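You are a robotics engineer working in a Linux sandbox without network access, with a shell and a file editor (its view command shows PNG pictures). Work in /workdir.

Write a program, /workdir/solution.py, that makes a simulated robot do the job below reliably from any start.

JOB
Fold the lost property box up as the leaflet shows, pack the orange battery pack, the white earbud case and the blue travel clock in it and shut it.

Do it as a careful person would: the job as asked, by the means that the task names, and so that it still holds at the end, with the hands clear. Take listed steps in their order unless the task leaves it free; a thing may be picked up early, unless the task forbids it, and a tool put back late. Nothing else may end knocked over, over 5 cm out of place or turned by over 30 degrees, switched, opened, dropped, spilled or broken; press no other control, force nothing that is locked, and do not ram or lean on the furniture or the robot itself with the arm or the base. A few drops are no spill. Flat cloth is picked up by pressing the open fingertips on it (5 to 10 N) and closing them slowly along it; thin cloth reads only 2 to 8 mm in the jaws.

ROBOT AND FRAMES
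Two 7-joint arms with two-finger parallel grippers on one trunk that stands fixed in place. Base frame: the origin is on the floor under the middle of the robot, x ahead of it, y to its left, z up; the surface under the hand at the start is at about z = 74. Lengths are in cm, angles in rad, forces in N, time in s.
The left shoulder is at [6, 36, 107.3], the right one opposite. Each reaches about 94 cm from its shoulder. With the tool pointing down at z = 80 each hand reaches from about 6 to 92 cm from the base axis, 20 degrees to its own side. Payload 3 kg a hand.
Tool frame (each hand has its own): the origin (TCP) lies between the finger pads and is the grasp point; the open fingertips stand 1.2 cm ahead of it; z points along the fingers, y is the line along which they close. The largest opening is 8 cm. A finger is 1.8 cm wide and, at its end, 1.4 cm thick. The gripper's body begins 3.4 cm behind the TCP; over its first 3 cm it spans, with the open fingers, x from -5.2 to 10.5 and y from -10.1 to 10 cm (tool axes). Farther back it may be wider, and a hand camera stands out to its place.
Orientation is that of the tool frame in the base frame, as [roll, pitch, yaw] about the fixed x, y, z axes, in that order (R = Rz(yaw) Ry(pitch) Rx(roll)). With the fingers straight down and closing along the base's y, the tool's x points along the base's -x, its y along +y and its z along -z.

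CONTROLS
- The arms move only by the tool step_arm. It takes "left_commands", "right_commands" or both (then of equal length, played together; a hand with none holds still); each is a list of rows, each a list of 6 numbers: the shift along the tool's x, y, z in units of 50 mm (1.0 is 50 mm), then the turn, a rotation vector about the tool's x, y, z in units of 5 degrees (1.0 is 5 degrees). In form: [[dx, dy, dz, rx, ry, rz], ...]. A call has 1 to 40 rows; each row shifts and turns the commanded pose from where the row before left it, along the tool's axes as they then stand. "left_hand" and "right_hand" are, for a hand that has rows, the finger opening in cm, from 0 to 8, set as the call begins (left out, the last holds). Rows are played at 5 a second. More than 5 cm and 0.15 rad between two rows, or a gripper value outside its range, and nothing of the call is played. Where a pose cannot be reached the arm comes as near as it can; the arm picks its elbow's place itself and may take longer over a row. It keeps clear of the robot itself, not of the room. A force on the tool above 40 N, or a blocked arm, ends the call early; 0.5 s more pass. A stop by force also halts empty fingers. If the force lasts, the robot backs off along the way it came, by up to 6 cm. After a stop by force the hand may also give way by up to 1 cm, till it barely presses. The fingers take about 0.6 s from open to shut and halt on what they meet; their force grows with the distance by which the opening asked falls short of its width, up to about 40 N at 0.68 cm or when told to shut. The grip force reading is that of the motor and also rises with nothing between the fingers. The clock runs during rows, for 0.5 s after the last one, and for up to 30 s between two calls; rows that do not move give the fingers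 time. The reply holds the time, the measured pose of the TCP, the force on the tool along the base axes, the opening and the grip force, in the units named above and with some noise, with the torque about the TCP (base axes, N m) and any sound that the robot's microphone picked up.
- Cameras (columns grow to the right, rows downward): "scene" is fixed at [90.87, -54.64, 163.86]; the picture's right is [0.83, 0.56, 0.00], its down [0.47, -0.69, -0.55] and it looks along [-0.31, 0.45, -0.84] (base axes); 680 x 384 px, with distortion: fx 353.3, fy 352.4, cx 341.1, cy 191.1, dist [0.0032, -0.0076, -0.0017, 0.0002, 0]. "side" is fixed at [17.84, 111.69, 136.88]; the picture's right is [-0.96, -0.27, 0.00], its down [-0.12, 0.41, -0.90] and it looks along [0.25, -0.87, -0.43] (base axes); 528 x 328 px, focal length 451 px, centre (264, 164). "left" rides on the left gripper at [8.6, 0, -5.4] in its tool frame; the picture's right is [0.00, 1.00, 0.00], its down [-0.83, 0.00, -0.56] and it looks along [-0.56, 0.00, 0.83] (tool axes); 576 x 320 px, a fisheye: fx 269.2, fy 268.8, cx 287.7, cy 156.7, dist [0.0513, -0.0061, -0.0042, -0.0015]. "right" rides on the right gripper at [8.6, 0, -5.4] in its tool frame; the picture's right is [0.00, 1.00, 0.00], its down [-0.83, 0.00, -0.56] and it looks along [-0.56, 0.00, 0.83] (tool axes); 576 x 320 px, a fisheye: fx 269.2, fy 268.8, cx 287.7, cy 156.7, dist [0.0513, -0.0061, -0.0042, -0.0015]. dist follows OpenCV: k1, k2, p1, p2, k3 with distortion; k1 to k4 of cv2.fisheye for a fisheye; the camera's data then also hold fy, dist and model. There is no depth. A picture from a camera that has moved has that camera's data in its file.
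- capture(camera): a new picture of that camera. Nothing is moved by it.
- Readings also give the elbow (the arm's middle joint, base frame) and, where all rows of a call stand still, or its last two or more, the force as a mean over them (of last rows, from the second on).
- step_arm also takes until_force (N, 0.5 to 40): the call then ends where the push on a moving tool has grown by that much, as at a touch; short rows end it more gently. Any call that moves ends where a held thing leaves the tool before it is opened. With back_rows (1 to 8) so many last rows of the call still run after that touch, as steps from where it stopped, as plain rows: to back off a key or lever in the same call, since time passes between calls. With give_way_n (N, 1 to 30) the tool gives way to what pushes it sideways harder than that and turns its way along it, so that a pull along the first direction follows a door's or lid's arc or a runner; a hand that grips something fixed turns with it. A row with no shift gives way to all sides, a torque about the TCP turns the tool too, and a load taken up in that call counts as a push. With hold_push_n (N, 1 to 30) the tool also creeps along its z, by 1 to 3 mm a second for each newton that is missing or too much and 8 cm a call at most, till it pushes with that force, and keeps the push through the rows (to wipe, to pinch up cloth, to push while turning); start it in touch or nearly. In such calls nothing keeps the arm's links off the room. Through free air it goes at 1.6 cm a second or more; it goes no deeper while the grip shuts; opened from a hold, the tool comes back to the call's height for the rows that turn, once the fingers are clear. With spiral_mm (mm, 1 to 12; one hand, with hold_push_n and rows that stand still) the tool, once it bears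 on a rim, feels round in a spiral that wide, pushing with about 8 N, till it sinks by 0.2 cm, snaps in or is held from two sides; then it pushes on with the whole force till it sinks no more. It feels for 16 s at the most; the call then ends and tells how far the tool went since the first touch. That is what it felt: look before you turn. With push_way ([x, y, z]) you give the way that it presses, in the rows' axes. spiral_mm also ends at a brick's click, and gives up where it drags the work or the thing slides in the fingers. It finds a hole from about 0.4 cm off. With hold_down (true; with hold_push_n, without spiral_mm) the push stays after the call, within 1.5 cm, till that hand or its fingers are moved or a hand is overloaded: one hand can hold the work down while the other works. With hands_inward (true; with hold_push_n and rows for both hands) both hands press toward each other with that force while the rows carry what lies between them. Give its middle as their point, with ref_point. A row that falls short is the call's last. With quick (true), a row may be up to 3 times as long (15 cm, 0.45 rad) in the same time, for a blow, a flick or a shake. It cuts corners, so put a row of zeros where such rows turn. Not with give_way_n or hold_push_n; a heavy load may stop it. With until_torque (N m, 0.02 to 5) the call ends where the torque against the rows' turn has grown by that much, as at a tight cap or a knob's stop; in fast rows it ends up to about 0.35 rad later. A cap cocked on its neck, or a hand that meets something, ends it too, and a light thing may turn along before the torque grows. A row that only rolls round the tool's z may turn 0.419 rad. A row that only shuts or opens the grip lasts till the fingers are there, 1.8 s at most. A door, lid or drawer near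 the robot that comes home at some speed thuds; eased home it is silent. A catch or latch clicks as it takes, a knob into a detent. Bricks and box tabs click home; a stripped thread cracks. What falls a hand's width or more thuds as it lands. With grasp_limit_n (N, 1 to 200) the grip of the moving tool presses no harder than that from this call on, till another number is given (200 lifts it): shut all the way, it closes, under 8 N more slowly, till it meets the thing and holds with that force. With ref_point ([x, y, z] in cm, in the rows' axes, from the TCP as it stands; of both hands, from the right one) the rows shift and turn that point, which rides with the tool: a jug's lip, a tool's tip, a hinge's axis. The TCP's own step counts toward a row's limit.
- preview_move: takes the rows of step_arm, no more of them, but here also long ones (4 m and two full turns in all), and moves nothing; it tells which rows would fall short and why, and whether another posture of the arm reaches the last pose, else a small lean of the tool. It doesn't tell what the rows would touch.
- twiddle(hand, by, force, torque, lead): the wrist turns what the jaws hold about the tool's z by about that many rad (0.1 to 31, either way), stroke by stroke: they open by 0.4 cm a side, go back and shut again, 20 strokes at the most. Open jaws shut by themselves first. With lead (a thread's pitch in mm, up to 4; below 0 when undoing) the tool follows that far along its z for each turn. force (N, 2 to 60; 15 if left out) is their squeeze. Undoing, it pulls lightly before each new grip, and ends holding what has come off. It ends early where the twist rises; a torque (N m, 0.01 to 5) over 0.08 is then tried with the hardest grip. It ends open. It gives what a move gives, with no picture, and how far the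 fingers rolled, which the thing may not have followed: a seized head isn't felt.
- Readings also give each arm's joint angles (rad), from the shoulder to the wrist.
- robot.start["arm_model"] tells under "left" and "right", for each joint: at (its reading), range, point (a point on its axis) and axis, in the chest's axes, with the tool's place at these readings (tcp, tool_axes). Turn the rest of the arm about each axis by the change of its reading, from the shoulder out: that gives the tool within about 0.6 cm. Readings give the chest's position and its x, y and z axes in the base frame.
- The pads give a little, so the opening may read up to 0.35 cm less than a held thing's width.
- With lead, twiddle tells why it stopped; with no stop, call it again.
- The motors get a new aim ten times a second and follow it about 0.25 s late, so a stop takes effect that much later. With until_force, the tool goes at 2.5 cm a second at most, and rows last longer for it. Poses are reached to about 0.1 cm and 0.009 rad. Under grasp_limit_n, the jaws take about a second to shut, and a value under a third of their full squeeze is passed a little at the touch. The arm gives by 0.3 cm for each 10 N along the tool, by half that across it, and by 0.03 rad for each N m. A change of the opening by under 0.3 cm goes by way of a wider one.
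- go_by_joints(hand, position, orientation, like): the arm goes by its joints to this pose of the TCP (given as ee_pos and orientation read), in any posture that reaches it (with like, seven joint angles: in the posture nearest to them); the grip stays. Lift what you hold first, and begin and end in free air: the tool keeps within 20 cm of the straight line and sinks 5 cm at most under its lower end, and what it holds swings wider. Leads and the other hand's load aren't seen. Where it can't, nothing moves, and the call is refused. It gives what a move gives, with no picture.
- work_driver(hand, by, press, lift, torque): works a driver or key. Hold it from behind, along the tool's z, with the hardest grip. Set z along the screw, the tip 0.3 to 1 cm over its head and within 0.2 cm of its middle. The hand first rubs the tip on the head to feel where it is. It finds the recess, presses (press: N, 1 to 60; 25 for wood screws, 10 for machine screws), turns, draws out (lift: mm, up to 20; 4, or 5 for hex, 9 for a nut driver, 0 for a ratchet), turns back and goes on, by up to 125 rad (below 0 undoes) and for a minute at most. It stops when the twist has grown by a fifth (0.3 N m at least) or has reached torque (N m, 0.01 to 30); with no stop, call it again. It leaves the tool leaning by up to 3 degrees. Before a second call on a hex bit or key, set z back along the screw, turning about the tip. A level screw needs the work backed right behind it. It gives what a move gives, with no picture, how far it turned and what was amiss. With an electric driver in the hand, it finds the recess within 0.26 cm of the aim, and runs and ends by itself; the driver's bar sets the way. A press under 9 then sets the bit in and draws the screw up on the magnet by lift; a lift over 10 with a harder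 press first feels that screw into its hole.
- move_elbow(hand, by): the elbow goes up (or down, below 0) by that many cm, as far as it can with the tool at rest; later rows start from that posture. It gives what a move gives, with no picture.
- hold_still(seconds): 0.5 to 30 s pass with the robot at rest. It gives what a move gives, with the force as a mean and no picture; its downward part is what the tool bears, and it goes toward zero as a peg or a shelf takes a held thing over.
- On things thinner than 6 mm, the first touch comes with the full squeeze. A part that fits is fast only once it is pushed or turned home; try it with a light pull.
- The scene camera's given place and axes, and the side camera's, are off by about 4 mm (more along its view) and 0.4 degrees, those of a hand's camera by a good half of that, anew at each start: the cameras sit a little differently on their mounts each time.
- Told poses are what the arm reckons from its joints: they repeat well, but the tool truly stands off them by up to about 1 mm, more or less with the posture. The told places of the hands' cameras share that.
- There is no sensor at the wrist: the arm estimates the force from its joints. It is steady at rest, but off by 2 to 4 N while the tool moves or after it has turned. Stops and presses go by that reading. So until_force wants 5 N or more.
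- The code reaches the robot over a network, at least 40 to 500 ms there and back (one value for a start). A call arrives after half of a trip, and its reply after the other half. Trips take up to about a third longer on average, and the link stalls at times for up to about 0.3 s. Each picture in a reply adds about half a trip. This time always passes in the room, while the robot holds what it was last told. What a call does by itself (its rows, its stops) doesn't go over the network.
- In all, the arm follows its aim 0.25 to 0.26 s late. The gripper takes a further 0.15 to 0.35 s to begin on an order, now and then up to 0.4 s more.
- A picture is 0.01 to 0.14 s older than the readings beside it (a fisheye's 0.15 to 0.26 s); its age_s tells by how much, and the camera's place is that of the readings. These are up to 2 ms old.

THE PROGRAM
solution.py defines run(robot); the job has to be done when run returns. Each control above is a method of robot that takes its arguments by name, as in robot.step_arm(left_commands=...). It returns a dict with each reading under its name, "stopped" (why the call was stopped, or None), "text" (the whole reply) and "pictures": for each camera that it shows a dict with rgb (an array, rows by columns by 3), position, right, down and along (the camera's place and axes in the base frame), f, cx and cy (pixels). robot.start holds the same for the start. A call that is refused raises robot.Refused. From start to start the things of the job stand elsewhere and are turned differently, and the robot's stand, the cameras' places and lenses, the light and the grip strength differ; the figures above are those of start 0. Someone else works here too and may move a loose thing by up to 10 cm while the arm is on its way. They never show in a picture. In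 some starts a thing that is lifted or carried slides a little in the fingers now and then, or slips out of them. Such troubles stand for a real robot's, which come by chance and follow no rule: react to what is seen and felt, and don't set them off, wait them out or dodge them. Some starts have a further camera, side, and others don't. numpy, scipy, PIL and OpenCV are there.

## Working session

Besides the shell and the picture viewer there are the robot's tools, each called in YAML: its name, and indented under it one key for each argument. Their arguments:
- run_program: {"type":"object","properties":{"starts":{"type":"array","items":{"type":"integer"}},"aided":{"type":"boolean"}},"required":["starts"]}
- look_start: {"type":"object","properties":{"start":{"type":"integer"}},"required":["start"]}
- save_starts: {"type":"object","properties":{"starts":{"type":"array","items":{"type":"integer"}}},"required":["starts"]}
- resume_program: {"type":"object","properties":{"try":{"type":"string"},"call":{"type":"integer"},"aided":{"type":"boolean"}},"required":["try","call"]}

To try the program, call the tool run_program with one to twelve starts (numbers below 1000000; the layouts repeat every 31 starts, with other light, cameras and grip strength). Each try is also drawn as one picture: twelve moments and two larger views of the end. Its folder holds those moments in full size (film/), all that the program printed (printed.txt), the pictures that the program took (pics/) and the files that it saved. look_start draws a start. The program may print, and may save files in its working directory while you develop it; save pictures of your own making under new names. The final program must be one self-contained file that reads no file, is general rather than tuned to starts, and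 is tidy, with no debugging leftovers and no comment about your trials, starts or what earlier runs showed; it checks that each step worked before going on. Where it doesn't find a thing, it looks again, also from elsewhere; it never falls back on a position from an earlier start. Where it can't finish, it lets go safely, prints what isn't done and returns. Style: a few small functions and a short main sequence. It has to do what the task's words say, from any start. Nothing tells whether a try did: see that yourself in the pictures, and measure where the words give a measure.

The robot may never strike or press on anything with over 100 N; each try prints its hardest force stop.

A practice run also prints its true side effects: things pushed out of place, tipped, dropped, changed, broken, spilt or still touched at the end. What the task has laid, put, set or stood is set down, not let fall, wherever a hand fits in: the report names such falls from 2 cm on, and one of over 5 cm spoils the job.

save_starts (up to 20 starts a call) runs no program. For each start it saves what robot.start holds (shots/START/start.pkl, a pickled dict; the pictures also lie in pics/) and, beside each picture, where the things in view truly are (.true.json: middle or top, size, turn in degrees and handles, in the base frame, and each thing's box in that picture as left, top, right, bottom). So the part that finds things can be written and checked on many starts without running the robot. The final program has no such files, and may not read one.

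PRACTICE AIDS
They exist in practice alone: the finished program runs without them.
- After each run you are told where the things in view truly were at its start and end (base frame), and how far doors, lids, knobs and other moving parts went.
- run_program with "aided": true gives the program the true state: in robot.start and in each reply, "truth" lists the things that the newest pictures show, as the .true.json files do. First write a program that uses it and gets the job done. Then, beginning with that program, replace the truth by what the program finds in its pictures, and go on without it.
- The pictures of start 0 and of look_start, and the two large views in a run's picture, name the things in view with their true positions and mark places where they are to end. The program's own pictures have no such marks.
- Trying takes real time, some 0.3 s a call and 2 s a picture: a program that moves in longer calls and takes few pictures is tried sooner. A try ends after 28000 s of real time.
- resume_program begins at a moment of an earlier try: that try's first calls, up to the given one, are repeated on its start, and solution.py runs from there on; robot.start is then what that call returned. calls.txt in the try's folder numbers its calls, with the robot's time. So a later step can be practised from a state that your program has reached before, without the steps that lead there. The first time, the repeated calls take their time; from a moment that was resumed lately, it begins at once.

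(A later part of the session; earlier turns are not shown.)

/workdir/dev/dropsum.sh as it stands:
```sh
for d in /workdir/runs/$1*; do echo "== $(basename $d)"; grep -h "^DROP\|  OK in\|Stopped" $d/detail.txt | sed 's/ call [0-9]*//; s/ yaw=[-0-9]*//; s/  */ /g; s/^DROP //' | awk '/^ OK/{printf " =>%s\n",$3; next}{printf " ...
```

run_program:
  starts: [203,205,207,208,209]
  aided: true

```text
start 203: the program ran to its end; ended at 1649 s after 885 calls; force stops 1, the hardest at 40 N; side effects: lost clock was dropped, not set down; orange battery pack was let fall 5 cm into its place; picture: runs/069_start203/film.png
truly, at the start (base frame, cm): lost property box middle [55.0, 22.2, 74.1], turned 178.0 degrees; orange battery pack middle [56.8, -19.7, 75.0], turned -45.0 degrees; lost property box inside top [55.0, 22.1, 74.2], turned 178.0 degrees; white earbud case middle [45.7, -11.0, 75.3], turned -26.0 degrees; blue travel clock middle [62.6, 52.6, 74.9], turned -34.0 degrees; lost property box right front ear middle [43.1, 33.7, 74.1], turned to -0.0 degrees (shut 90.0, open 0.0); lost property box inner wall middle [55.5, 38.9, 74.1], turned to -0.0 degrees (shut 90.0, open 0.0); lost property box wall top middle [55.4, 36.1, 74.1], turned to -0.0 degrees (shut 90.0, open 0.0); lost property box front wall middle [55.3, 33.3, 74.1], turned to -0.0 degrees (shut 90.0, open 0.0); lost property box right side middle [42.8, 22.6, 74.1], turned to 0.0 degrees (shut 90.0, open 0.0); lost property box lid flap middle [54.0, -9.8, 74.1], turned to -0.0 degrees (shut 90.0, open 0.0); lost property box left front ear middle [67.5, 33.0, 74.1], turned to -0.0 degrees (shut 90.0, open 0.0); lost property box lid middle [54.3, 0.5, 74.1], turned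 to 0.0 degrees (shut 90.0, open 0.0); lost property box right lid wing middle [43.0, 0.4, 74.1], turned to 0.0 degrees (shut 90.0, open 0.0); lost property box left lid wing middle [65.6, -0.3, 74.1], turned to 0.0 degrees (shut 90.0, open 0.0); lost property box right back ear middle [42.5, 11.6, 74.1], turned to 0.0 degrees (shut 90.0, open 0.0)
truly, at the end (base frame, cm): lost property box middle [47.5, 12.5, 74.1], turned -173.0 degrees; orange battery pack middle [47.8, 7.0, 76.3], turned 5.0 degrees; lost property box inside top [47.5, 12.4, 74.2], turned -173.0 degrees; white earbud case middle [51.5, 18.0, 76.4], turned 97.0 degrees; blue travel clock middle [52.4, 12.5, 75.1], turned -175.0 degrees; lost property box wall top middle [46.6, 20.7, 79.3], turned to 86.9 degrees (shut 90.0, open 0.0); lost property box front wall middle [46.5, 20.9, 76.7], turned to 89.5 degrees (shut 90.0, open 0.0); lost property box left lid wing middle [59.1, -8.3, 76.6], turned to 94.2 degrees (shut 90.0, open 0.0); lost property box inner wall middle [46.6, 20.5, 76.8], turned to 93.0 degrees (shut 90.0, open 0.0); lost property box left front ear middle [53.2, 21.5, 76.7], turned to 89.6 degrees (shut 90.0, open 0.0); lost property box left back ear middle [55.2, 5.2, 76.7], turned to 91.5 degrees (shut 90.0, open 0.0); lost property box lid middle [50.0, -9.1, 74.5], turned to 1.9 degrees (shut 90.0, open 0.0); lost property box right front ear middle [39.9, 19.9, 76.7], turned to 89.6 degrees (shut 90.0, open 0.0); lost property box right lid wing middle [41.0, -10.4, 76.6], turned to 93.3 degrees (shut 90.0, open 0.0); lost property box right back ear middle [41.7, 3.6, 76.7], turned to 91.4 degrees (shut 90.0, open 0.0); lost property box back wall middle [48.8,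 1.5, 74.1], turned to 0.7 degrees (shut 90.0, open 0.0)
truly, parts that move: lost property box right front ear turns from 90 (shut) to 0 (open) degrees: -0 at the start, -46.5 to 140.8 on the way, 89.6 at the end; lost property box inner wall turns from 90 (shut) to 0 (open) degrees: -0 at the start, -0 to 105.7 on the way, 93 at the end; lost property box wall top turns from 90 (shut) to 0 (open) degrees: -0 at the start, -0 to 99.6 on the way, 86.9 at the end; lost property box front wall turns from 90 (shut) to 0 (open) degrees: -0 at the start, -0 to 90.6 on the way, 89.5 at the end; lost property box right side turns from 90 (shut) to 0 (open) degrees: 0 at the start, 0 to 155.7 on the way, 90.1 at the end; lost property box lid flap turns from 90 (shut) to 0 (open) degrees: -0 at the start, -1 to 119.7 on the way, 55 at the end; lost property box left front ear turns from 90 (shut) to 0 (open) degrees: -0 at the start, -49.3 to 142.7 on the way, 89.6 at the end; lost property box lid turns from 90 (shut) to 0 (open) degrees: 0 at the start, -0.9 to 18.1 on the way, 1.9 at the end
moving the white earbud case aside: stopped in row 2 (right hand): the held thing left the tool; the commanded pose is now the measured one
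slide the blank to the edge: stopped in row 4 (left hand): the force on the tool passed its limit at 40 N (the readings are from after the stop); the commanded pose is now the measured one
DROP blue  at (5.2,-4.7) call 697 -> [ 6.78 -4.58  1.1 ] yaw=-90 FAILED
Stopped: could not pack the blue travel clock. Not done: packing, shutting the lid. [2, 2, 1, 1, 1]

start 205: the program ran to its end; ended at 1836 s after 901 calls; force stops 0; side effects: orange battery pack was let fall 5 cm into its place; picture: runs/069_start205/film.png
truly, at the start (base frame, cm): lost property box middle [56.9, 26.9, 74.1], turned 157.0 degrees; orange battery pack middle [62.6, -27.1, 75.0], turned 130.0 degrees; lost property box inside top [56.9, 26.8, 74.2], turned 157.0 degrees; white earbud case middle [46.5, -20.5, 75.1], turned 141.0 degrees; blue travel clock middle [49.2, 51.2, 74.9], turned 51.0 degrees; lost property box lid flap middle [44.6, -2.7, 74.1], turned to 0.0 degrees (shut 90.0, open 0.0); lost property box right side middle [45.6, 31.6, 74.1], turned to 0.0 degrees (shut 90.0, open 0.0); lost property box lid middle [48.5, 6.8, 74.1], turned to 0.0 degrees (shut 90.0, open 0.0); lost property box right back ear middle [41.4, 21.4, 74.1], turned to 0.0 degrees (shut 90.0, open 0.0); lost property box left lid wing middle [58.8, 2.1, 74.1], turned to 0.0 degrees (shut 90.0, open 0.0); lost property box back wall middle [52.6, 16.7, 74.1], turned to -0.0 degrees (shut 90.0, open 0.0); lost property box right front ear middle [50.0, 41.9, 74.1], turned to -0.0 degrees (shut 90.0, open 0.0); lost property box right lid wing middle [37.9, 10.8, 74.1], turned to 0.0 degrees (shut 90.0, open 0.0); lost property box front wall middle [61.2, 37.1, 74.1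], turned to -0.0 degrees (shut 90.0, open 0.0); lost property box left back ear middle [63.9, 12.1, 74.1], turned to 0.0 degrees (shut 90.0, open 0.0); lost property box wall top middle [62.3, 39.7, 74.1], turned to -0.0 degrees (shut 90.0, open 0.0)
truly, at the end (base frame, cm): lost property box middle [52.6, 2.0, 74.1], turned -179.0 degrees; orange battery pack middle [51.6, -3.3, 75.2], turned 179.0 degrees; lost property box inside top [52.6, 1.8, 74.2], turned -179.0 degrees; white earbud case middle [57.1, 4.6, 76.4], turned 3.0 degrees; blue travel clock middle [58.5, -2.9, 75.1], turned 92.0 degrees; lost property box wall top middle [52.4, 10.2, 79.3], turned to 88.2 degrees (shut 90.0, open 0.0); lost property box left lid wing middle [62.1, -19.9, 76.7], turned to 94.2 degrees (shut 90.0, open 0.0); lost property box front wall middle [52.4, 10.4, 76.7], turned to 89.5 degrees (shut 90.0, open 0.0); lost property box inner wall middle [52.4, 9.9, 76.8], turned to 91.0 degrees (shut 90.0, open 0.0); lost property box left front ear middle [59.1, 10.3, 76.7], turned to 89.6 degrees (shut 90.0, open 0.0); lost property box left back ear middle [59.6, -6.0, 76.7], turned to 91.6 degrees (shut 90.0, open 0.0); lost property box lid middle [53.0, -19.8, 74.6], turned to 2.4 degrees (shut 90.0, open 0.0); lost property box right front ear middle [45.7, 10.1, 76.7], turned to 89.6 degrees (shut 90.0, open 0.0); lost property box right lid wing middle [43.9, -20.2, 76.7], turned to 93.3 degrees (shut 90.0, open 0.0); lost property box right back ear middle [45.9, -6.4, 76.7], turned to 90.7 degrees (shut 90.0, open 0.0); lost property box lid flap middle [53.2, -28.6, 77.2], turned to 68.2 degrees (shut 90.0, open 0.0)
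truly, parts that move: lost property box lid flap turns from 90 (shut) to 0 (open) degrees: 0 at the start, -0.7 to 119.2 on the way, 68.2 at the end; lost property box right side turns from 90 (shut) to 0 (open) degrees: 0 at the start, 0 to 158.6 on the way, 89.7 at the end; lost property box lid turns from 90 (shut) to 0 (open) degrees: 0 at the start, -0.6 to 17.4 on the way, 2.4 at the end; lost property box right back ear turns from 90 (shut) to 0 (open) degrees: 0 at the start, -63 to 156.4 on the way, 90.7 at the end; lost property box left lid wing turns from 90 (shut) to 0 (open) degrees: 0 at the start, -0.1 to 160.7 on the way, 94.2 at the end; lost property box back wall turns from 90 (shut) to 0 (open) degrees: -0 at the start, -0.4 to 77.7 on the way, 0.8 at the end; lost property box right front ear turns from 90 (shut) to 0 (open) degrees: -0 at the start, -56.8 to 142.3 on the way, 89.6 at the end; lost property box right lid wing turns from 90 (shut) to 0 (open) degrees: 0 at the start, 0 to 159.1 on the way, 93.3 at the end
DROP blue  at (-0.5,-4.8) call 699 -> [-0.5 -4.   3.1] yaw=-7 FAILED
Stopped: could not pack the blue travel clock. Not done: packing, shutting the lid. [2, 2, 1, 1]

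start 207: the program ran to its end; ended at 1504 s after 780 calls; force stops 0; side effects: lost bank was dropped, not set down; orange battery pack was let fall 6 cm into its place; picture: runs/069_start207/film.png
truly, at the start (base frame, cm): lost property box middle [59.8, 8.2, 74.1], turned 154.0 degrees; orange battery pack middle [53.0, -25.7, 75.2], turned -113.0 degrees; lost property box inside top [59.8, 8.1, 74.2], turned 154.0 degrees; white earbud case middle [75.5, -40.5, 75.1], turned 144.0 degrees; blue travel clock middle [64.0, 36.5, 74.9], turned 149.0 degrees; lost property box right front ear middle [53.8, 23.5, 74.1], turned to -0.0 degrees (shut 90.0, open 0.0); lost property box right side middle [48.9, 13.6, 74.1], turned to -0.0 degrees (shut 90.0, open 0.0); lost property box front wall middle [64.7, 18.1, 74.1], turned to -0.0 degrees (shut 90.0, open 0.0); lost property box wall top middle [66.0, 20.6, 74.1], turned to -0.0 degrees (shut 90.0, open 0.0); lost property box inner wall middle [67.2, 23.2, 74.1], turned to -0.0 degrees (shut 90.0, open 0.0); lost property box right back ear middle [44.0, 3.7, 74.1], turned to 0.0 degrees (shut 90.0, open 0.0); lost property box left lid wing middle [60.2, -16.7, 74.1], turned to 0.0 degrees (shut 90.0, open 0.0); lost property box back wall middle [54.9, -1.8, 74.1], turned to -0.0 degrees (shut 90.0, open 0.0); lost property box left front ear middle [75.7, 12.8, 74.1], turned to -0.0 degrees (shut 90.0, open 0.0); lost property box left side middle [70.8, 2.8, 74.1], turned to 0.0 degrees (shut 90.0, open 0.0); lost property box lid middle [50.2, -11.4, 74.1], turned to -0.0 degrees (shut 90.0, open 0.0)
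truly, at the end (base frame, cm): lost property box middle [58.8, 17.0, 74.1], turned -179.0 degrees; orange battery pack middle [58.7, 12.4, 76.3], turned -178.0 degrees; lost property box inside top [58.8, 16.9, 74.2], turned -179.0 degrees; white earbud case middle [63.1, 19.2, 76.4], turned -179.0 degrees; blue travel clock middle [53.9, 19.1, 75.1], turned -89.0 degrees; lost property box wall top middle [58.6, 25.3, 79.3], turned to 87.0 degrees (shut 90.0, open 0.0); lost property box front wall middle [58.6, 25.5, 76.7], turned to 89.5 degrees (shut 90.0, open 0.0); lost property box lid flap middle [58.6, 24.6, 77.1], turned to 87.4 degrees (shut 90.0, open 0.0); lost property box back wall middle [58.9, 8.5, 76.7], turned to 87.7 degrees (shut 90.0, open 0.0); lost property box inner wall middle [58.6, 25.0, 76.8], turned to 92.2 degrees (shut 90.0, open 0.0); lost property box left front ear middle [65.3, 25.4, 76.7], turned to 89.6 degrees (shut 90.0, open 0.0); lost property box left back ear middle [65.7, 8.9, 76.7], turned to 89.5 degrees (shut 90.0, open 0.0); lost property box right front ear middle [51.9, 25.1, 76.7], turned to 89.6 degrees (shut 90.0, open 0.0); lost property box right back ear middle [52.1, 8.6, 76.7], turned to 89.5 degrees (shut 90.0, open 0.0); lost property box lid middle [58.8, 16.5, 79.3], turned to 92.4 degrees (shut 90.0, open 0.0); lost property box left lid wing middle [67.9, 17.0, 77.2], turned to 93.5 degrees (shut 90.0, open 0.0)
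truly, parts that move: lost property box right front ear turns from 90 (shut) to 0 (open) degrees: -0 at the start, -42.6 to 140.5 on the way, 89.6 at the end; lost property box right side turns from 90 (shut) to 0 (open) degrees: -0 at the start, -0 to 155 on the way, 89.2 at the end; lost property box front wall turns from 90 (shut) to 0 (open) degrees: -0 at the start, -0.4 to 90.6 on the way, 89.5 at the end; lost property box wall top turns from 90 (shut) to 0 (open) degrees: -0 at the start, -0 to 99.4 on the way, 87 at the end; lost property box inner wall turns from 90 (shut) to 0 (open) degrees: -0 at the start, -0 to 106.8 on the way, 92.2 at the end; lost property box right back ear turns from 90 (shut) to 0 (open) degrees: 0 at the start, -49.1 to 158.9 on the way, 89.5 at the end; lost property box left lid wing turns from 90 (shut) to 0 (open) degrees: 0 at the start, -0.1 to 160 on the way, 93.5 at the end; lost property box back wall turns from 90 (shut) to 0 (open) degrees: -0 at the start, -0.2 to 90.5 on the way, 87.7 at the end
moving the blue travel clock aside: the blue travel clock has slipped out
The box is folded, packed and shut. [1, 2, 2, 1, 1, 2]

start 208: the program ran to its end; ended at 1451 s after 677 calls; force stops 0; side effects: lost bank was dropped, not set down; orange battery pack was let fall 7 cm into its place; picture: runs/069_start208/film.png
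truly, at the start (base frame, cm): lost property box middle [61.5, -7.3, 74.1], turned 168.0 degrees; orange battery pack middle [79.6, -39.5, 75.0], turned 87.0 degrees; lost property box inside top [61.5, -7.4, 74.2], turned 168.0 degrees; white earbud case middle [75.6, -49.5, 75.1], turned -176.0 degrees; blue travel clock middle [63.0, 19.4, 74.9], turned 110.0 degrees; lost property box lid flap middle [55.0, -38.7, 74.1], turned to 0.0 degrees (shut 90.0, open 0.0); lost property box right lid wing middle [46.0, -26.6, 74.1], turned to 0.0 degrees (shut 90.0, open 0.0); lost property box lid middle [57.1, -28.6, 74.1], turned to 0.0 degrees (shut 90.0, open 0.0); lost property box inner wall middle [65.0, 9.1, 74.1], turned to -0.0 degrees (shut 90.0, open 0.0); lost property box wall top middle [64.4, 6.3, 74.1], turned to -0.0 degrees (shut 90.0, open 0.0); lost property box right front ear middle [51.9, 6.1, 74.1], turned to -0.0 degrees (shut 90.0, open 0.0); lost property box left lid wing middle [68.1, -31.3, 74.1], turned to 0.0 degrees (shut 90.0, open 0.0); lost property box front wall middle [63.8, 3.6, 74.1], turned to -0.0 degrees (shut 90.0, open 0.0); lost property box right back ear middle [47.4, -15.6, 74.1], turned to 0.0 degrees (shut 90.0, open 0.0); lost property box back wall middle [59.3, -18.1, 74.1], turned to -0.0 degrees (shut 90.0, open 0.0); lost property box left front ear middle [75.7, 1.2, 74.1], turned to -0.0 degrees (shut 90.0, open 0.0)
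truly, at the end (base frame, cm): lost property box middle [40.9, -23.4, 74.1], turned 176.0 degrees; orange battery pack middle [42.8, -35.2, 75.2], turned -4.0 degrees; lost property box inside top [40.9, -23.6, 74.2], turned 176.0 degrees; white earbud case middle [75.6, -49.5, 75.1], turned -176.0 degrees; blue travel clock middle [73.4, 19.4, 74.9], turned 89.0 degrees; lost property box wall top middle [41.4, -15.2, 79.3], turned to 86.9 degrees (shut 90.0, open 0.0); lost property box left back ear middle [47.2, -31.9, 76.7], turned to 92.8 degrees (shut 90.0, open 0.0); lost property box right back ear middle [33.5, -31.3, 76.7], turned to 89.2 degrees (shut 90.0, open 0.0); lost property box left lid wing middle [48.6, -46.0, 76.5], turned to 94.3 degrees (shut 90.0, open 0.0); lost property box back wall middle [40.2, -34.5, 74.1], turned to -0.0 degrees (shut 90.0, open 0.0); lost property box front wall middle [41.4, -15.0, 76.7], turned to 89.5 degrees (shut 90.0, open 0.0); lost property box inner wall middle [41.4, -15.5, 76.8], turned to 92.3 degrees (shut 90.0, open 0.0); lost property box left front ear middle [48.1, -15.6, 76.7], turned to 89.6 degrees (shut 90.0, open 0.0); lost property box lid middle [39.5, -45.2, 74.5], turned to 2.6 degrees (shut 90.0, open 0.0); lost property box right lid wing middle [30.4, -44.9, 76.5], turned to 92.4 degrees (shut 90.0, open 0.0); lost property box left side middle [50.5, -24.0, 76.7], turned to 89.4 degrees (shut 90.0, open 0.0)
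truly, parts that move: lost property box lid flap turns from 90 (shut) to 0 (open) degrees: 0 at the start, -1.4 to 119.3 on the way, 68.4 at the end; lost property box right lid wing turns from 90 (shut) to 0 (open) degrees: 0 at the start, 0 to 157.8 on the way, 92.4 at the end; lost property box lid turns from 90 (shut) to 0 (open) degrees: 0 at the start, -1.8 to 23.4 on the way, 2.6 at the end; lost property box inner wall turns from 90 (shut) to 0 (open) degrees: -0 at the start, -0.1 to 104 on the way, 92.3 at the end; lost property box wall top turns from 90 (shut) to 0 (open) degrees: -0 at the start, -0.1 to 99.3 on the way, 86.9 at the end; lost property box right front ear turns from 90 (shut) to 0 (open) degrees: -0 at the start, -41.9 to 141.5 on the way, 89.6 at the end; lost property box left lid wing turns from 90 (shut) to 0 (open) degrees: 0 at the start, -0.1 to 161.3 on the way, 94.3 at the end; lost property box front wall turns from 90 (shut) to 0 (open) degrees: -0 at the start, -1.2 to 90.6 on the way, 89.5 at the end
DROP orang at (2.9,-10.2) call 475 -> [  3.4 -10.4   1.2] yaw=84 FAILED
Stopped: could not pack the orange battery pack. Not done: packing, shutting the lid. [3]

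start 209: the program ran to its end; ended at 1746 s after 795 calls; force stops 1, the hardest at 40 N; side effects: none; picture: runs/069_start209/film.png
truly, at the start (base frame, cm): lost property box middle [66.0, 11.9, 74.1], turned 175.0 degrees; orange battery pack middle [66.5, -32.1, 75.0], turned -96.0 degrees; lost property box inside top [65.9, 11.8, 74.2], turned 175.0 degrees; white earbud case middle [61.7, -44.6, 75.1], turned 113.0 degrees; blue travel clock middle [74.6, 37.9, 74.9], turned -145.0 degrees; lost property box right front ear middle [54.7, 24.0, 74.1], turned to -0.0 degrees (shut 90.0, open 0.0); lost property box right side middle [53.8, 12.9, 74.1], turned to 0.0 degrees (shut 90.0, open 0.0); lost property box lid flap middle [63.4, -20.1, 74.1], turned to 0.0 degrees (shut 90.0, open 0.0); lost property box front wall middle [66.8, 22.9, 74.1], turned to -0.0 degrees (shut 90.0, open 0.0); lost property box wall top middle [67.1, 25.8, 74.1], turned to -0.0 degrees (shut 90.0, open 0.0); lost property box right back ear middle [52.9, 1.9, 74.1], turned to 0.0 degrees (shut 90.0, open 0.0); lost property box inner wall middle [67.3, 28.5, 74.1], turned to -0.0 degrees (shut 90.0, open 0.0); lost property box lid middle [64.2, -9.8, 74.1], turned to 0.0 degrees (shut 90.0, open 0.0); lost property box right lid wing middle [52.9, -9.3, 74.1], turned to 0.0 degrees (shut 90.0, open 0.0); lost property box left lid wing middle [75.5, -11.1, 74.1], turned to 0.0 degrees (shut 90.0, open 0.0); lost property box back wall middle [65.1, 0.9, 74.1], turned to -0.0 degrees (shut 90.0, open 0.0)
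truly, at the end (base frame, cm): lost property box middle [60.5, 3.5, 74.1], turned -179.0 degrees; orange battery pack middle [60.3, -1.9, 75.2], turned 176.0 degrees; lost property box inside top [60.5, 3.4, 74.2], turned -179.0 degrees; white earbud case middle [65.1, 5.2, 75.3], turned 1.0 degrees; blue travel clock middle [55.3, 5.8, 75.1], turned -178.0 degrees; lost property box wall top middle [60.3, 11.8, 79.3], turned to 86.5 degrees (shut 90.0, open 0.0); lost property box front wall middle [60.3, 12.0, 76.7], turned to 89.5 degrees (shut 90.0, open 0.0); lost property box inner wall middle [60.3, 11.5, 76.8], turned to 92.6 degrees (shut 90.0, open 0.0); lost property box left lid wing middle [70.5, -18.3, 76.5], turned to 82.6 degrees (shut 90.0, open 0.0); lost property box left back ear middle [67.6, -5.0, 76.7], turned to 81.3 degrees (shut 90.0, open 0.0); lost property box left front ear middle [67.0, 11.9, 76.7], turned to 89.6 degrees (shut 90.0, open 0.0); lost property box lid middle [61.0, -18.2, 74.4], turned to 2.0 degrees (shut 90.0, open 0.0); lost property box right front ear middle [53.6, 11.6, 76.7], turned to 89.6 degrees (shut 90.0, open 0.0); lost property box right back ear middle [53.8, -5.1, 76.7], turned to 84.8 degrees (shut 90.0, open 0.0); lost property box right lid wing middle [51.8, -18.7, 76.5], turned to 92.5 degrees (shut 90.0, open 0.0); lost property box back wall middle [60.8, -7.5, 74.1], turned to 0.1 degrees (shut 90.0, open 0.0)
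truly, parts that move: lost property box right front ear turns from 90 (shut) to 0 (open) degrees: -0 at the start, -46.5 to 141.2 on the way, 89.6 at the end; lost property box right side turns from 90 (shut) to 0 (open) degrees: 0 at the start, 0 to 155.1 on the way, 89.1 at the end; lost property box lid flap turns from 90 (shut) to 0 (open) degrees: 0 at the start, -2.2 to 119.5 on the way, 18.5 at the end; lost property box front wall turns from 90 (shut) to 0 (open) degrees: -0 at the start, -0 to 90.6 on the way, 89.5 at the end; lost property box wall top turns from 90 (shut) to 0 (open) degrees: -0 at the start, -0 to 99.8 on the way, 86.5 at the end; lost property box right back ear turns from 90 (shut) to 0 (open) degrees: 0 at the start, -49.9 to 158.7 on the way, 84.8 at the end; lost property box inner wall turns from 90 (shut) to 0 (open) degrees: -0 at the start, -0 to 104.3 on the way, 92.6 at the end; lost property box lid turns from 90 (shut) to 0 (open) degrees: 0 at the start, -0.9 to 25.9 on the way, 2 at the end
slide the blank to the edge: stopped in row 20 (left hand): the force on the tool passed its limit at 40 N (the readings are from after the stop); the commanded pose is now the measured one
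Stopped: rig pick. Not done: packing, shutting the lid. [3, 3, 1, 1, 1]
```

```bash
cd /workdir; sh dev/dropsum.sh 069
```

```text
== 069_start203
orang at (3.7,-29.0) -> [ 3.58 -27.74 2.3 ] =>2
orang at (0.5,-9.2) -> [ 0.56 -9.39 2.3 ] =>2
white at (3.6,-31.4) -> [ 3.45 -25.54 1.3 ] =>1
white at (0.8,-4.5) -> [ 0.72 -1.39 2.4 ] =>1
blue at (2.4,10.4) -> [ 2.43 15.34 0.9 ] =>1
blue at (5.2,-4.7) -> [ 6.78 -4.58 1.1 ]Stopped: could not pack the blue travel clock. Not done: packing, shutting the lid. [2, 2, 1, 1, 1]
== 069_start205
orang at (2.4,-6.0) -> [ 2.5 -6. 1.2] =>2
orang at (5.9,10.5) -> [ 6.2 12.9 2.1] =>2
white at (0.9,-8.6) -> [ 0.6 -11.3 1.3] =>1
white at (4.0,-7.8) -> [ 0.7 -11.7 2.4] =>1
blue at (-0.5,-4.8) -> [-0.5 -4. 3.1]Stopped: could not pack the blue travel clock. Not done: packing, shutting the lid. [2, 2, 1, 1]
== 069_start207
orang at (0.1,-4.8) -> [-0.1 -4.7 1.2] =>1
orang at (3.6,6.3) -> [3.2 5.2 2.3] =>2
white at (3.8,7.6) -> [3.9 5.9 2.4] =>2
white at (5.9,8.7) -> [4.4 2. 2.4] =>1
blue at (-0.5,-10.6) -> [ -0.5 -10.8 1.1] =>1
blue at (1.3,-11.4) -> [ 1. -11.2 1.1] =>2

== 069_start208
orang at (1.4,5.4) -> [2.1 5.6 1.2] =>3
orang at (2.9,-10.2) -> [ 3.4 -10.4 1.2]Stopped: could not pack the orange battery pack. Not done: packing, shutting the lid. [3]
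== 069_start209
orang at (2.9,-8.0) -> [ 0.4 -8.8 3.2] =>3
orang at (5.6,-31.2) -> [ 5.4 -30. 2.5] =>3
white at (-0.5,9.4) -> [-3.3 11.42 1.1 ] =>1
white at (2.8,9.0) -> [-1.75 14.33 1.1 ] =>1
blue at (4.7,-10.1) -> [ 1.85 -14.53 1.1 ] =>1
Stopped: rig pick. Not done: packing, shutting the lid. [3, 3, 1, 1, 1]
```

```bash
cd /workdir; for s in 207 208; do echo "=== $s"; sed -n '/drop_pack/,$p' runs/069_start$s/detail.txt | grep -v "packed: seen True true True" | cut -c1-170; done
```

```text
=== 207
[397] drop_pack/slide_box box=[55.9  2. ],90 err=[-0.14  0.06],-0.1
[402] orang at [ 52.65 -42.61],180 err=[-0.05 -0.11],0
[419] drop_pack box=[55.9  2. ],90 err=[-0.13  0.07],-0.0
DROP orang at (0.1,-4.8) call 419 -> [-0.1 -4.7  1.2] yaw=-89
[424] orang at [55.91 -2.76],180 err=[ 0.11 -0.06],-1
[439] drop_pack box=[55.9  2. ],90 err=[-0.16  0.06],-0.0
  OK in 1 tries: [-0.3 -4.9  1.2] yaw=-89
[444] orang at [55.66 -2.94],180 err=[ 0.06 -0.04],-1
[461] drop_pack box=[55.9  2. ],90 err=[-0.14  0.04],0.1
DROP orang at (3.6,6.3) call 461 -> [3.2 5.2 2.3] yaw=-85
[466] orang at [59.67  7.92],0 err=[0.57 0.72],-5
    drag: (8.2, 4.2, 2.0) misfit 4.4 clear -0.0 gap -2.8 from [3.2 5.2 2.3] yaw=-85
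      to [1.3 1.7 2.3] yaw=-85 box moved [0. 0. 0.]
pack the orange battery pack: the orange battery pack had to be drawn clear first
[482] drop_pack box=[55.9  2. ],90 err=[-0.11  0.05],0.1
[491] orang at [57.3  3.6],6 err=[ 0.1 -0.1],1
[506] drop_pack box=[55.8  2.1],90 err=[-0.05 -0.04],0.2
  OK in 2 tries: [-0.1 -5.   2.3] yaw=-90
[511] white at [ 75.5  -40.46],143 err=[0.   0.04],-1
[528] drop_pack box=[55.8  2.1],90 err=[-0.03 -0.02],0.2
DROP white at (3.8,7.6) call 528 -> [3.9 5.9 2.4] yaw=86
[533] white at [59.86  7.77],180 err=[ 0.16 -0.23],4
    drag: (5.8, 2.2, 4.4) misfit 1.6 clear 1.2 gap -0.2 from [3.9 5.9 2.4] yaw=86
      to [2.1 2.6 2.4] yaw=86 box moved [0. 0. 0.]
pack the white earbud case: the white earbud case had to be drawn clear first
[549] drop_pack box=[55.8  2.1],90 err=[-0.05 -0.05],0.1
[558] white at [57.97  4.84],180 err=[0.07 0.14],4
[574] drop_pack box=[55.9  2. ],90 err=[-0.13  0.07],0.0
  OK in 2 tries: [4.2 1.8 2.4] yaw=-89
[579] white at [60.3   3.95],180 err=[0.2  0.15],-1
  !![583] drop_pack: stopped in row 8 (left hand): the held thing left the tool; the commanded pose is now the measured one
[597] drop_pack box=[55.9  2.1],90 err=[-0.09 -0.06],0.0
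DROP white at (5.9,8.7) call 597 -> [4.4 2.  2.4] yaw=-90
[606] white at [60.45  4.15],180 err=[0.15 0.05],0
[621] drop_pack box=[55.9  2.1],90 err=[-0.1  -0.04],-0.0
  OK in 1 tries: [4.3 1.7 2.4] yaw=-90
[626] blue  at [54.09 39.46],90 err=[ 0.09 -0.04],-1
[643] drop_pack box=[55.9  2.1],90 err=[-0.08 -0.03],0.0
DROP blue  at (-0.5,-10.6) call 643 -> [ -0.5 -10.8   1.1] yaw=89
[648] blue  at [55.45 -8.73],90 err=[ 0.05 -0.03],1
[663] drop_pack box=[55.9  2.1],90 err=[-0.09 -0.02],0.1
  OK in 1 tries: [-4.6  1.8  1.1] yaw=0
[668] blue  at [51.36  3.88],90 err=[ 0.06 -0.02],0
[685] drop_pack box=[55.9  2.1],90 err=[-0.08 -0.05],-0.0
DROP blue  at (1.3,-11.4) call 685 -> [  1.  -11.2   1.1] yaw=5
[690] blue  at [57.14 -9.17],90 err=[ 0.24 -0.07],-5
    drag: (5.2, 5.2, 1.8) misfit 0.0 clear 0.4 gap 1.6 from [  1.  -11.2   1.1] yaw=5
      to [  1.  -15.2   1.1] yaw=4 box moved [ 0.  -0.1  0. ]
pack the blue travel clock: the blue travel clock had to be drawn clear first
[706] drop_pack box=[55.9  2. ],90 err=[-0.08  0.06],-0.0
[715] blue  at [ 57.   -13.21],95 err=[ 0.1  -0.01],1
[730] drop_pack box=[55.9  2. ],90 err=[-0.14  0.05],-0.0
  OK in 2 tries: [-4.8  1.9  1.1] yaw=0
[743] shut/close/slide_box box=[58.8 17. ],90 err=[-0.06  0.03],0.1
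[769] shut box=[58.8 17. ],91 err=[ 0.03 -0.02],0.1 BW=88 lid=89 flap=90
    back wall: 87 (88) lid: 89 (89) [0. 0.]
[780] shut box=[58.8 17. ],91 err=[ 0.01 -0.04],0.3 lid=92 flap=87 FBE=90
    back wall: 88 (88) lid: 92 (92) [0. 0.]
The box is folded, packed and shut. [1, 2, 2, 1, 1, 2]
=== 208
[360] drop_pack/slide_box box=[51.3  1.9],90 err=[-0.    0.09],0.4
[365] orang at [ 79.48 -39.53],87 err=[-0.12 -0.03],-0
[382] drop_pack box=[51.3  2. ],90 err=[-0.04  0.06],0.4
DROP orang at (1.4,5.4) call 382 -> [2.1 5.6 1.2] yaw=-88
[391] orang at [53.42  7.9 ],180 err=[0.02 0.3 ],-2
    drag: (8.2, 4.2, 2.0) misfit 0.8 clear 0.0 gap -2.8 from [2.1 5.6 1.2] yaw=-88
      to [1.3 1.7 1.2] yaw=-88 box moved [0. 0. 0.]
pack the orange battery pack: the orange battery pack had to be drawn clear first
[407] drop_pack box=[51.3  2. ],90 err=[-0.05  0.06],0.4
[416] orang at [52.58  3.78],3 err=[-0.02  0.08],1
  !![421] drop_pack/act/move_thing: stopped in row 8 (left hand): the held thing left the tool; the commanded pose is now the measured one
pack the orange battery pack: stopped in row 8 (left hand): the held thing left the tool; the commanded pose is now the measured one
[433] drop_pack box=[51.3  2. ],90 err=[-0.02  0.03],0.4
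[438] orang at [52.78  3.86],180 err=[ 0.08 -0.04],1
[453] drop_pack box=[51.3  2. ],90 err=[-0.03  0.04],0.4
  OK in 3 tries: [-0.1 -5.   1.2] yaw=89
[458] orang at [51.22 -3.19],180 err=[ 0.02 -0.19],1
[475] drop_pack box=[51.3  2. ],90 err=[-0.05  0.07],0.5
DROP orang at (2.9,-10.2) call 475 -> [  3.4 -10.4   1.2] yaw=84
[480] orang at [54.96 -8.34],180 err=[0.26 0.06],6
    drag: (8.2, 4.2, 2.0) misfit 1.5 clear 0.1 gap -2.7 from [  3.4 -10.4   1.2] yaw=84
      to [  2.9 -11.3   1.2] yaw=84 box moved [-1.3 -2.4  0. ]
pack the orange battery pack: the orange battery pack had to be drawn clear first
[496] drop_pack box=[50.  -0.4],90 err=[-0.03  0.05],-0.4
[505] orang at [ 52.88 -11.72],176 err=[-0.02 -0.02],2
    drag: (8.2, 4.2, 2.0) misfit 0.4 clear 1.1 gap -1.7 from [  2.9 -11.3   1.2] yaw=84
      to [  2.9  -11.46   1.2 ] yaw=88 box moved [-1.2 -2.9  0. ]
pack the orange battery pack: the orange battery pack had to be drawn clear first
[521] drop_pack box=[48.8 -3.3],87 err=[-0.06 -0.02],0.4
[530] orang at [ 51.1  -14.97],176 err=[-0.   -0.07],1
    drag: (8.2, 4.2, 2.0) misfit 0.6 clear 1.2 gap -1.6 from [  2.9  -11.46   1.2 ] yaw=88
      to [  2.71 -11.57   1.2 ] yaw=-90 box moved [-1.63 -3.29  0.  ]
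pack the orange battery pack: the orange battery pack had to be drawn clear first
[546] drop_pack box=[47.  -6.5],87 err=[-0.03  0.02],0.1
[555] orang at [ 49.17 -18.28],177 err=[ 0.07 -0.08],-0
    drag: (8.2, 4.2, 2.0) misfit 0.4 clear 1.4 gap -1.4 from [  2.71 -11.57   1.2 ] yaw=-90
      to [  2.71 -11.57   1.2 ] yaw=-90 box moved [-2.46 -2.83  0.  ]
pack the orange battery pack: the orange battery pack had to be drawn clear first
[571] drop_pack box=[44.4 -9.2],87 err=[-0.01  0.05],-0.0
[580] orang at [ 46.55 -20.28],180 err=[0.05 0.62],3
    drag: (8.2, 4.2, 2.0) misfit 2.1 clear 0.4 gap -2.2 from [  2.71 -11.57   1.2 ] yaw=-90
      to [  2.82 -11.63   1.2 ] yaw=-90 box moved [-1.64 -3.19  0.  ]
pack the orange battery pack: the orange battery pack had to be drawn clear first
[596] drop_pack box=[ 42.6 -12.3],86 err=[-0.02 -0.01],0.4
[605] orang at [ 44.45 -24.19],180 err=[-0.15 -0.09],4
    drag: (8.2, 4.2, 2.0) misfit 0.2 clear 1.1 gap -1.5 from [  2.82 -11.63   1.2 ] yaw=-90
      to [  2.61 -11.68   1.2 ] yaw=-90 box moved [-1.67 -3.42  0.  ]
pack the orange battery pack: the orange battery pack had to be drawn clear first
[621] drop_pack box=[ 40.7 -15.6],87 err=[-0.06 -0.01],-0.3
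[630] orang at [ 42.63 -27.45],177 err=[-0.07 -0.05],-0
    drag: (8.2, 4.2, 2.0) misfit 0.4 clear 1.4 gap -1.4 from [  2.61 -11.68   1.2 ] yaw=-90
      to [  2.51 -11.68   1.2 ] yaw=-90 box moved [ 0.3  -3.89  0.  ]
pack the orange battery pack: the orange battery pack had to be drawn clear first
[646] drop_pack box=[ 40.8 -19.5],87 err=[-0.09  0.03],-0.4
[655] orang at [ 42.62 -31.42],180 err=[-0.08 -0.12],3
    drag: (8.2, 4.2, 2.0) misfit 0.4 clear 1.2 gap -1.4 from [  2.51 -11.68   1.2 ] yaw=-90
      to [  2.72 -11.64   1.2 ] yaw=-90 box moved [ 0.3  -3.89  0.  ]
pack the orange battery pack: the orange battery pack had to be drawn clear first
[671] drop_pack box=[ 40.9 -23.4],86 err=[-0.11 -0.02],0.4
Stopped: could not pack the orange battery pack. Not done: packing, shutting the lid. [3]
```

```bash
cd /workdir && for s in 203 205 209; do echo "=== $s"; sed -n '/drop_pack/,$p' runs/069_start$s/detail.txt | grep -v "packed: seen True true True\|drop_pack box" | cut -c1-150; done
```

```text
=== 203
[399] drop_pack/slide_box box=[50.8  1.9],90 err=[-0.02 -0.04],0.1 WT=86 IW=93
[404] orang at [ 70.56 -22.54],180 err=[-0.04  0.06],0
DROP orang at (3.7,-29.0) call 421 -> [  3.58 -27.74   2.3 ] yaw=-83
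[426] orang at [ 54.   -26.05],5 err=[ 0.2  -0.05],-1
    drag: (8.2, 2.0, 4.2) misfit 0.5 clear 1.2 gap -0.3 from [  3.58 -27.74   2.3 ] yaw=-83
      to [  0.05 -25.7    2.3 ] yaw=-83 box moved [0. 0. 0.]
pack the orange battery pack: the orange battery pack had to be drawn clear first
[451] orang at [ 50.39 -23.98],5 err=[ 0.09 -0.08],-1
  OK in 2 tries: [-0.21 -5.1   2.3 ] yaw=-90
[471] orang at [50.61 -3.36],180 err=[ 0.11 -0.06],1
DROP orang at (0.5,-9.2) call 488 -> [ 0.56 -9.39  2.3 ] yaw=86
[493] orang at [51.34 -7.57],177 err=[0.14 0.03],2
    drag: (8.2, 2.0, 4.2) misfit 0.4 clear 0.2 gap 1.6 from [ 0.56 -9.39  2.3 ] yaw=86
      to [  0.62 -12.49   2.3 ] yaw=87 box moved [0. 0. 0.]
pack the orange battery pack: the orange battery pack had to be drawn clear first
[518] orang at [ 51.33 -10.74],178 err=[ 0.13 -0.04],2
  OK in 2 tries: [-0.21 -5.    2.3 ] yaw=-90
[538] white at [ 45.79 -41.71],27 err=[-0.01  0.09],1
DROP white at (3.6,-31.4) call 555 -> [  3.45 -25.54   1.3 ] yaw=-89
[564] white at [ 53.83 -23.69],180 err=[0.03 0.11],0
  OK in 1 tries: [4.47 1.58 1.3 ] yaw=-90
[585] white at [55.3   3.29],180 err=[ 0.   -0.01],1
DROP white at (0.8,-4.5) call 603 -> [ 0.72 -1.39  2.4 ] yaw=-88
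[612] white at [51.62  0.52],180 err=[0.12 0.12],-1
  OK in 1 tries: [4.57 1.68 2.4 ] yaw=1
[632] blue  at [62.6  52.53],56 err=[ 0.   -0.07],0
DROP blue  at (2.4,10.4) call 650 -> [ 2.43 15.34  0.9 ] yaw=79
[659] blue  at [53.5  17.05],79 err=[-0.   -0.05],1
  OK in 1 tries: [-4.53  1.62  1.1 ] yaw=-90
[679] blue  at [46.38  3.57],90 err=[0.08 0.07],1
DROP blue  at (5.2,-4.7) call 697 -> [ 6.78 -4.58  1.1 ] yaw=-90
[702] blue  at [57.61 -2.88],90 err=[0.11 0.02],1
    drag: (5.2, 5.2, 1.8) misfit 0.6 clear 0.1 gap -1.8 from [ 6.78 -4.58  1.1 ] yaw=-90
      to [ 6.85 -2.58  1.1 ] yaw=-90 box moved [0.87 1.92 0.  ]
pack the blue travel clock: the blue travel clock had to be drawn clear first
[727] blue  at [58.61  1.02],90 err=[0.11 0.02],1
    drag: (5.2, 5.2, 1.8) misfit 0.4 clear -0.4 gap 0.3 from [ 6.85 -2.58  1.1 ] yaw=-90
      to [ 6.91 -0.48  1.1 ] yaw=-90 box moved [0.07 1.8  0.  ]
pack the blue travel clock: the blue travel clock had to be drawn clear first
[752] blue  at [58.71  4.82],90 err=[ 0.01 -0.08],1
    drag: (5.2, 5.2, 1.8) misfit 0.4 clear -0.3 gap 1.6 from [ 6.91 -0.48  1.1 ] yaw=-90
      to [ 6.79 -0.52  1.1 ] yaw=-90 box moved [0.04 3.7  0.  ]
pack the blue travel clock: the blue travel clock had to be drawn clear first
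[777] blue  at [58.71  8.72],90 err=[ 0.01 -0.08],-1
    drag: (5.2, 5.2, 1.8) misfit 0.4 clear -0.3 gap 1.6 from [ 6.79 -0.52  1.1 ] yaw=-90
      to [ 6.78 -0.57  1.1 ] yaw=-90 box moved [-2.66  2.55  0.  ]
pack the blue travel clock: the blue travel clock had to be drawn clear first
[802] blue  at [56.01 11.52],90 err=[ 0.01 -0.08],-4
    drag: (5.2, 5.2, 1.8) misfit 0.2 clear 0.0 gap 0.4 from [ 6.78 -0.57  1.1 ] yaw=-90
      to [ 4.86 -0.6   1.1 ] yaw=88 box moved [-1.64  0.92  0.  ]
pack the blue travel clock: the blue travel clock had to be drawn clear first
[827] blue  at [52.48 12.47],95 err=[ 0.08 -0.03],0
pack the blue travel clock: the fingers met something beside the blue travel clock
[846] blue  at [52.48 12.47],90 err=[ 0.08 -0.03],-5
pack the blue travel clock: the fingers met something beside the blue travel clock
[865] blue  at [52.48 12.37],90 err=[ 0.08 -0.13],-5
pack the blue travel clock: the fingers met something beside the blue travel clock
Stopped: could not pack the blue travel clock. Not done: packing, shutting the lid. [2, 2, 1, 1, 1]
=== 205
[385] drop_pack/slide_box box=[51.  2.],90 err=[ 0.   -0.09],0.5
[390] orang at [ 72.54 -21.56],180 err=[-0.06 -0.06],0
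DROP orang at (2.4,-6.0) call 407 -> [ 2.5 -6.   1.2] yaw=-88
[412] orang at [53.55 -4.25],180 err=[ 0.05 -0.25],-2
    drag: (8.2, 4.2, 2.0) misfit 0.6 clear -0.1 gap -2.9 from [ 2.5 -6.   1.2] yaw=-88
      to [ 1.6 -2.1  1.2] yaw=-88 box moved [0. 0. 0.]
pack the orange battery pack: the orange battery pack had to be drawn clear first
[437] orang at [52.65 -0.15],180 err=[ 0.05 -0.05],-2
  OK in 2 tries: [-0.  -5.1  1.2] yaw=-88
[457] orang at [51.07 -3.15],180 err=[ 0.07 -0.05],-2
DROP orang at (5.9,10.5) call 474 -> [ 6.2 12.9  2.1] yaw=70
[479] orang at [57.3 15. ],160 err=[0.1 0.1],0
  !![484] drop_pack/act/move_thing: stopped in row 8 (left hand): the held thing left the tool; the commanded pose is now the measured one
pack the orange battery pack: stopped in row 8 (left hand): the held thing left the tool; the commanded pose is now the measured one
[505] orang at [58.65 16.76],138 err=[ 0.05 -0.04],-1
  OK in 2 tries: [-0.  -4.9  1.2] yaw=-89
[525] white at [ 46.47 -41.42],180 err=[-0.23  0.08],-5
DROP white at (0.9,-8.6) call 542 -> [  0.6 -11.3   1.3] yaw=89
[551] white at [51.45 -9.38],180 err=[-0.15  0.02],1
  OK in 1 tries: [4.6 1.8 1.3] yaw=0
[571] white at [55.69  3.63],90 err=[ 0.09 -0.07],0
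    drag: (5.8, 4.4, 2.2) misfit 1.4 clear 1.6 gap -0.1 from [4.6 1.8 1.3] yaw=0
      to [0.8 2.8 1.3] yaw=1 box moved [0. 0. 0.]
  (rig) the white earbud case had to be drawn clear first
[596] white at [51.49  4.63],90 err=[-0.31 -0.07],-1
  (rig) the white earbud case is not gripped where it was seen
[616] white at [51.19  4.63],90 err=[-0.31 -0.07],-1
  (rig) the white earbud case is not gripped where it was seen
[636] white at [51.19  4.63],90 err=[-0.01 -0.07],0
DROP white at (4.0,-7.8) call 653 -> [  0.7 -11.7   2.4] yaw=-62
[662] white at [51.72 -9.9 ],30 err=[-0.08 -0.1 ],2
  OK in 1 tries: [4.5 1.7 2.4] yaw=-90
[682] blue  at [49.22 51.19],51 err=[ 0.02 -0.01],0
DROP blue  at (-0.5,-4.8) call 699 -> [-0.5 -4.   3.1] yaw=-7
[704] blue  at [51.07 -2.1 ],83 err=[ 0.47 -0.  ],-0
    drag: (5.2, 5.2, 1.8) misfit 0.8 clear -1.4 gap -3.6 from [-0.5 -4.   3.1] yaw=-7
      to [ 1.71 -5.33  3.1 ] yaw=-8 box moved [ 1.2 -0.6  0. ]
pack the blue travel clock: the blue travel clock had to be drawn clear first
[729] blue  at [54.47 -4.08],84 err=[ 0.37 -0.08],1
    drag: (5.2, 5.2, 1.8) misfit 1.0 clear -1.7 gap -4.4 from [ 1.71 -5.33  3.1 ] yaw=-8
      to [-2.17 -4.16  3.1 ] yaw=-8 box moved [0. 0. 0.]
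pack the blue travel clock: the blue travel clock had to be drawn clear first
[754] blue  at [50.64 -2.98],82 err=[ 0.44 -0.08],-1
    drag: (5.2, 5.2, 1.8) misfit 0.9 clear -0.7 gap -1.4 from [-2.17 -4.16  3.1 ] yaw=-8
      to [ 1.93 -4.23  3.1 ] yaw=-9 box moved [0. 0. 0.]
pack the blue travel clock: the blue travel clock had to be drawn clear first
[779] blue  at [54.71 -2.96],83 err=[ 0.41 -0.06],1
    drag: (5.2, 5.2, 1.8) misfit 0.9 clear -1.9 gap -4.1 from [ 1.93 -4.23  3.1 ] yaw=-9
      to [-1.97 -3.97  3.1 ] yaw=-8 box moved [0. 0. 0.]
pack the blue travel clock: the blue travel clock had to be drawn clear first
[804] blue  at [50.81 -2.81],172 err=[ 0.41 -0.11],-1
    drag: (5.2, 5.2, 1.8) misfit 0.9 clear -0.8 gap -1.1 from [-1.97 -3.97  3.1 ] yaw=-8
      to [ 2.03 -4.04  3.1 ] yaw=-9 box moved [0. 0. 0.]
pack the blue travel clock: the blue travel clock had to be drawn clear first
[829] blue  at [54.77 -2.75],82 err=[ 0.37 -0.05],-0
    drag: (5.2, 5.2, 1.8) misfit 1.1 clear -2.0 gap -4.3 from [ 2.03 -4.04  3.1 ] yaw=-9
      to [ 6.03 -4.31  1.1 ] yaw=1 box moved [0. 0. 0.]
pack the blue travel clock: the blue travel clock had to be drawn clear first
[854] blue  at [58.27 -2.95],90 err=[-0.13 -0.05],-2
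    drag: (5.2, 5.2, 1.8) misfit 0.2 clear 0.3 gap -1.5 from [ 6.03 -4.31  1.1 ] yaw=1
      to [ 6.88 -1.22  1.1 ] yaw=1 box moved [0.31 0.69 0.  ]
pack the blue travel clock: the blue travel clock had to be drawn clear first
[879] blue  at [59.37  0.85],90 err=[-0.13 -0.05],-2
    drag: (5.2, 5.2, 1.8) misfit 0.6 clear -1.0 gap -2.6 from [ 6.88 -1.22  1.1 ] yaw=1
      to [ 5.81 -5.    1.1 ] yaw=1 box moved [0. 0. 0.]
pack the blue travel clock: the blue travel clock had to be drawn clear first
Stopped: could not pack the blue travel clock. Not done: packing, shutting the lid. [2, 2, 1, 1]
=== 209
[374] drop_pack/slide_box box=[61.4  2. ],90 err=[-0.06 -0.07],0.2
[379] orang at [ 79.38 -35.05],178 err=[-0.02 -0.05],-1
DROP orang at (2.9,-8.0) call 396 -> [ 0.4 -8.8  3.2] yaw=-75
[401] orang at [62.38 -6.84],14 err=[ 0.58 -0.04],-1
    drag: (8.2, 4.2, 2.0) misfit 1.6 clear -1.3 gap 1.6 from [ 0.4 -8.8  3.2] yaw=-75
      to [ 0.3 -9.3  3.1] yaw=-83 box moved [0. 0. 0.]
pack the orange battery pack: the orange battery pack had to be drawn clear first
[422] orang at [62.4  -7.27],3 err=[0.7  0.03],-4
    drag: (8.2, 4.2, 2.0) misfit 1.9 clear -1.3 gap 1.6 from [ 0.3 -9.3  3.1] yaw=-83
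      to [  0.3 -12.1   1.2] yaw=83 box moved [0. 0. 0.]
pack the orange battery pack: the orange battery pack had to be drawn clear first
[447] orang at [ 61.77 -10.15],174 err=[ 0.07 -0.05],1
  OK in 3 tries: [-0.2 -5.1  1.2] yaw=-90
[467] orang at [61.46 -3.13],180 err=[ 0.26 -0.03],0
DROP orang at (5.6,-31.2) call 484 -> [  5.4 -30.    2.5] yaw=76
[489] orang at [ 67.22 -28.32],167 err=[ 0.42 -0.22],1
    drag: (8.2, 4.2, 2.0) misfit 0.7 clear -1.7 gap -4.0 from [  5.4 -30.    2.5] yaw=76
      to [  3.43 -27.94   1.3 ] yaw=56 box moved [-1.   1.6  0. ]
pack the orange battery pack: the orange battery pack had to be drawn clear first
[514] orang at [ 64.97 -24.38],148 err=[ 0.17 -0.08],-0
    drag: (8.2, 4.2, 2.0) misfit 0.7 clear -0.3 gap -1.6 from [  3.43 -27.94   1.3 ] yaw=56
      to [  1.55 -24.37   1.2 ] yaw=57 box moved [0. 0. 0.]
pack the orange battery pack: the orange battery pack had to be drawn clear first
[539] orang at [ 62.94 -20.87],150 err=[ 0.14 -0.07],1
  OK in 3 tries: [-0.18 -5.1   1.2 ] yaw=89
[559] white at [ 61.71 -44.62],113 err=[ 0.01 -0.02],0
DROP white at (-0.5,9.4) call 576 -> [-3.3  11.42  1.1 ] yaw=85
[585] white at [56.66 14.8 ],180 err=[-0.04  0.1 ],3
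  OK in 1 tries: [4.56 1.74 1.3 ] yaw=-2
[606] white at [64.85  5.11],90 err=[-0.05 -0.19],0
DROP white at (2.8,9.0) call 623 -> [-1.75 14.33  1.1 ] yaw=-55
[632] white at [58.46 17.75],37 err=[-0.04 -0.05],1
  OK in 1 tries: [4.63 1.62 1.3 ] yaw=-90
[652] blue  at [74.65 37.86],126 err=[ 0.05 -0.04],1
DROP blue  at (4.7,-10.1) call 669 -> [  1.85 -14.53   1.1 ] yaw=83
[678] blue  at [ 62.72 -11.05],84 err=[ 0.12 -0.05],-0
  OK in 1 tries: [-4.77  1.78  1.1 ] yaw=-89
[698] blue  at [55.92  5.09],180 err=[ 0.22 -0.11],-2
    drag: (5.2, 5.2, 1.8) misfit 0.2 clear 1.9 gap -0.1 from [-4.77  1.78  1.1 ] yaw=-89
      to [-1.82  4.53  1.1 ] yaw=-89 box moved [0. 0. 0.]
  (rig) the blue travel clock had to be drawn clear first
[723] blue  at [58.72  7.99],90 err=[ 0.12 -0.01],-2
    drag: (5.2, 5.2, 1.8) misfit 0.2 clear 0.7 gap -1.3 from [-1.82  4.53  1.1 ] yaw=-89
      to [-4.67  1.68  1.1 ] yaw=-89 box moved [0. 0. 0.]
  (rig) the blue travel clock had to be drawn clear first
[748] blue  at [56.02  4.99],90 err=[ 0.22 -0.11],-2
    drag: (5.2, 5.2, 1.8) misfit 0.2 clear 1.8 gap -0.2 from [-4.67  1.68  1.1 ] yaw=-89
      to [-1.82  4.33  1.1 ] yaw=-89 box moved [0. 0. 0.]
  (rig) the blue travel clock had to be drawn clear first
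[773] blue  at [58.82  7.69],180 err=[ 0.22 -0.11],-2
    drag: (5.2, 5.2, 1.8) misfit 0.2 clear 0.7 gap -1.4 from [-1.82  4.33  1.1 ] yaw=-89
      to [-5.16  2.39  1.1 ] yaw=-89 box moved [0. 0. 0.]
  (rig) the blue travel clock had to be drawn clear first
Stopped: rig pick. Not done: packing, shutting the lid. [3, 3, 1, 1, 1]
```

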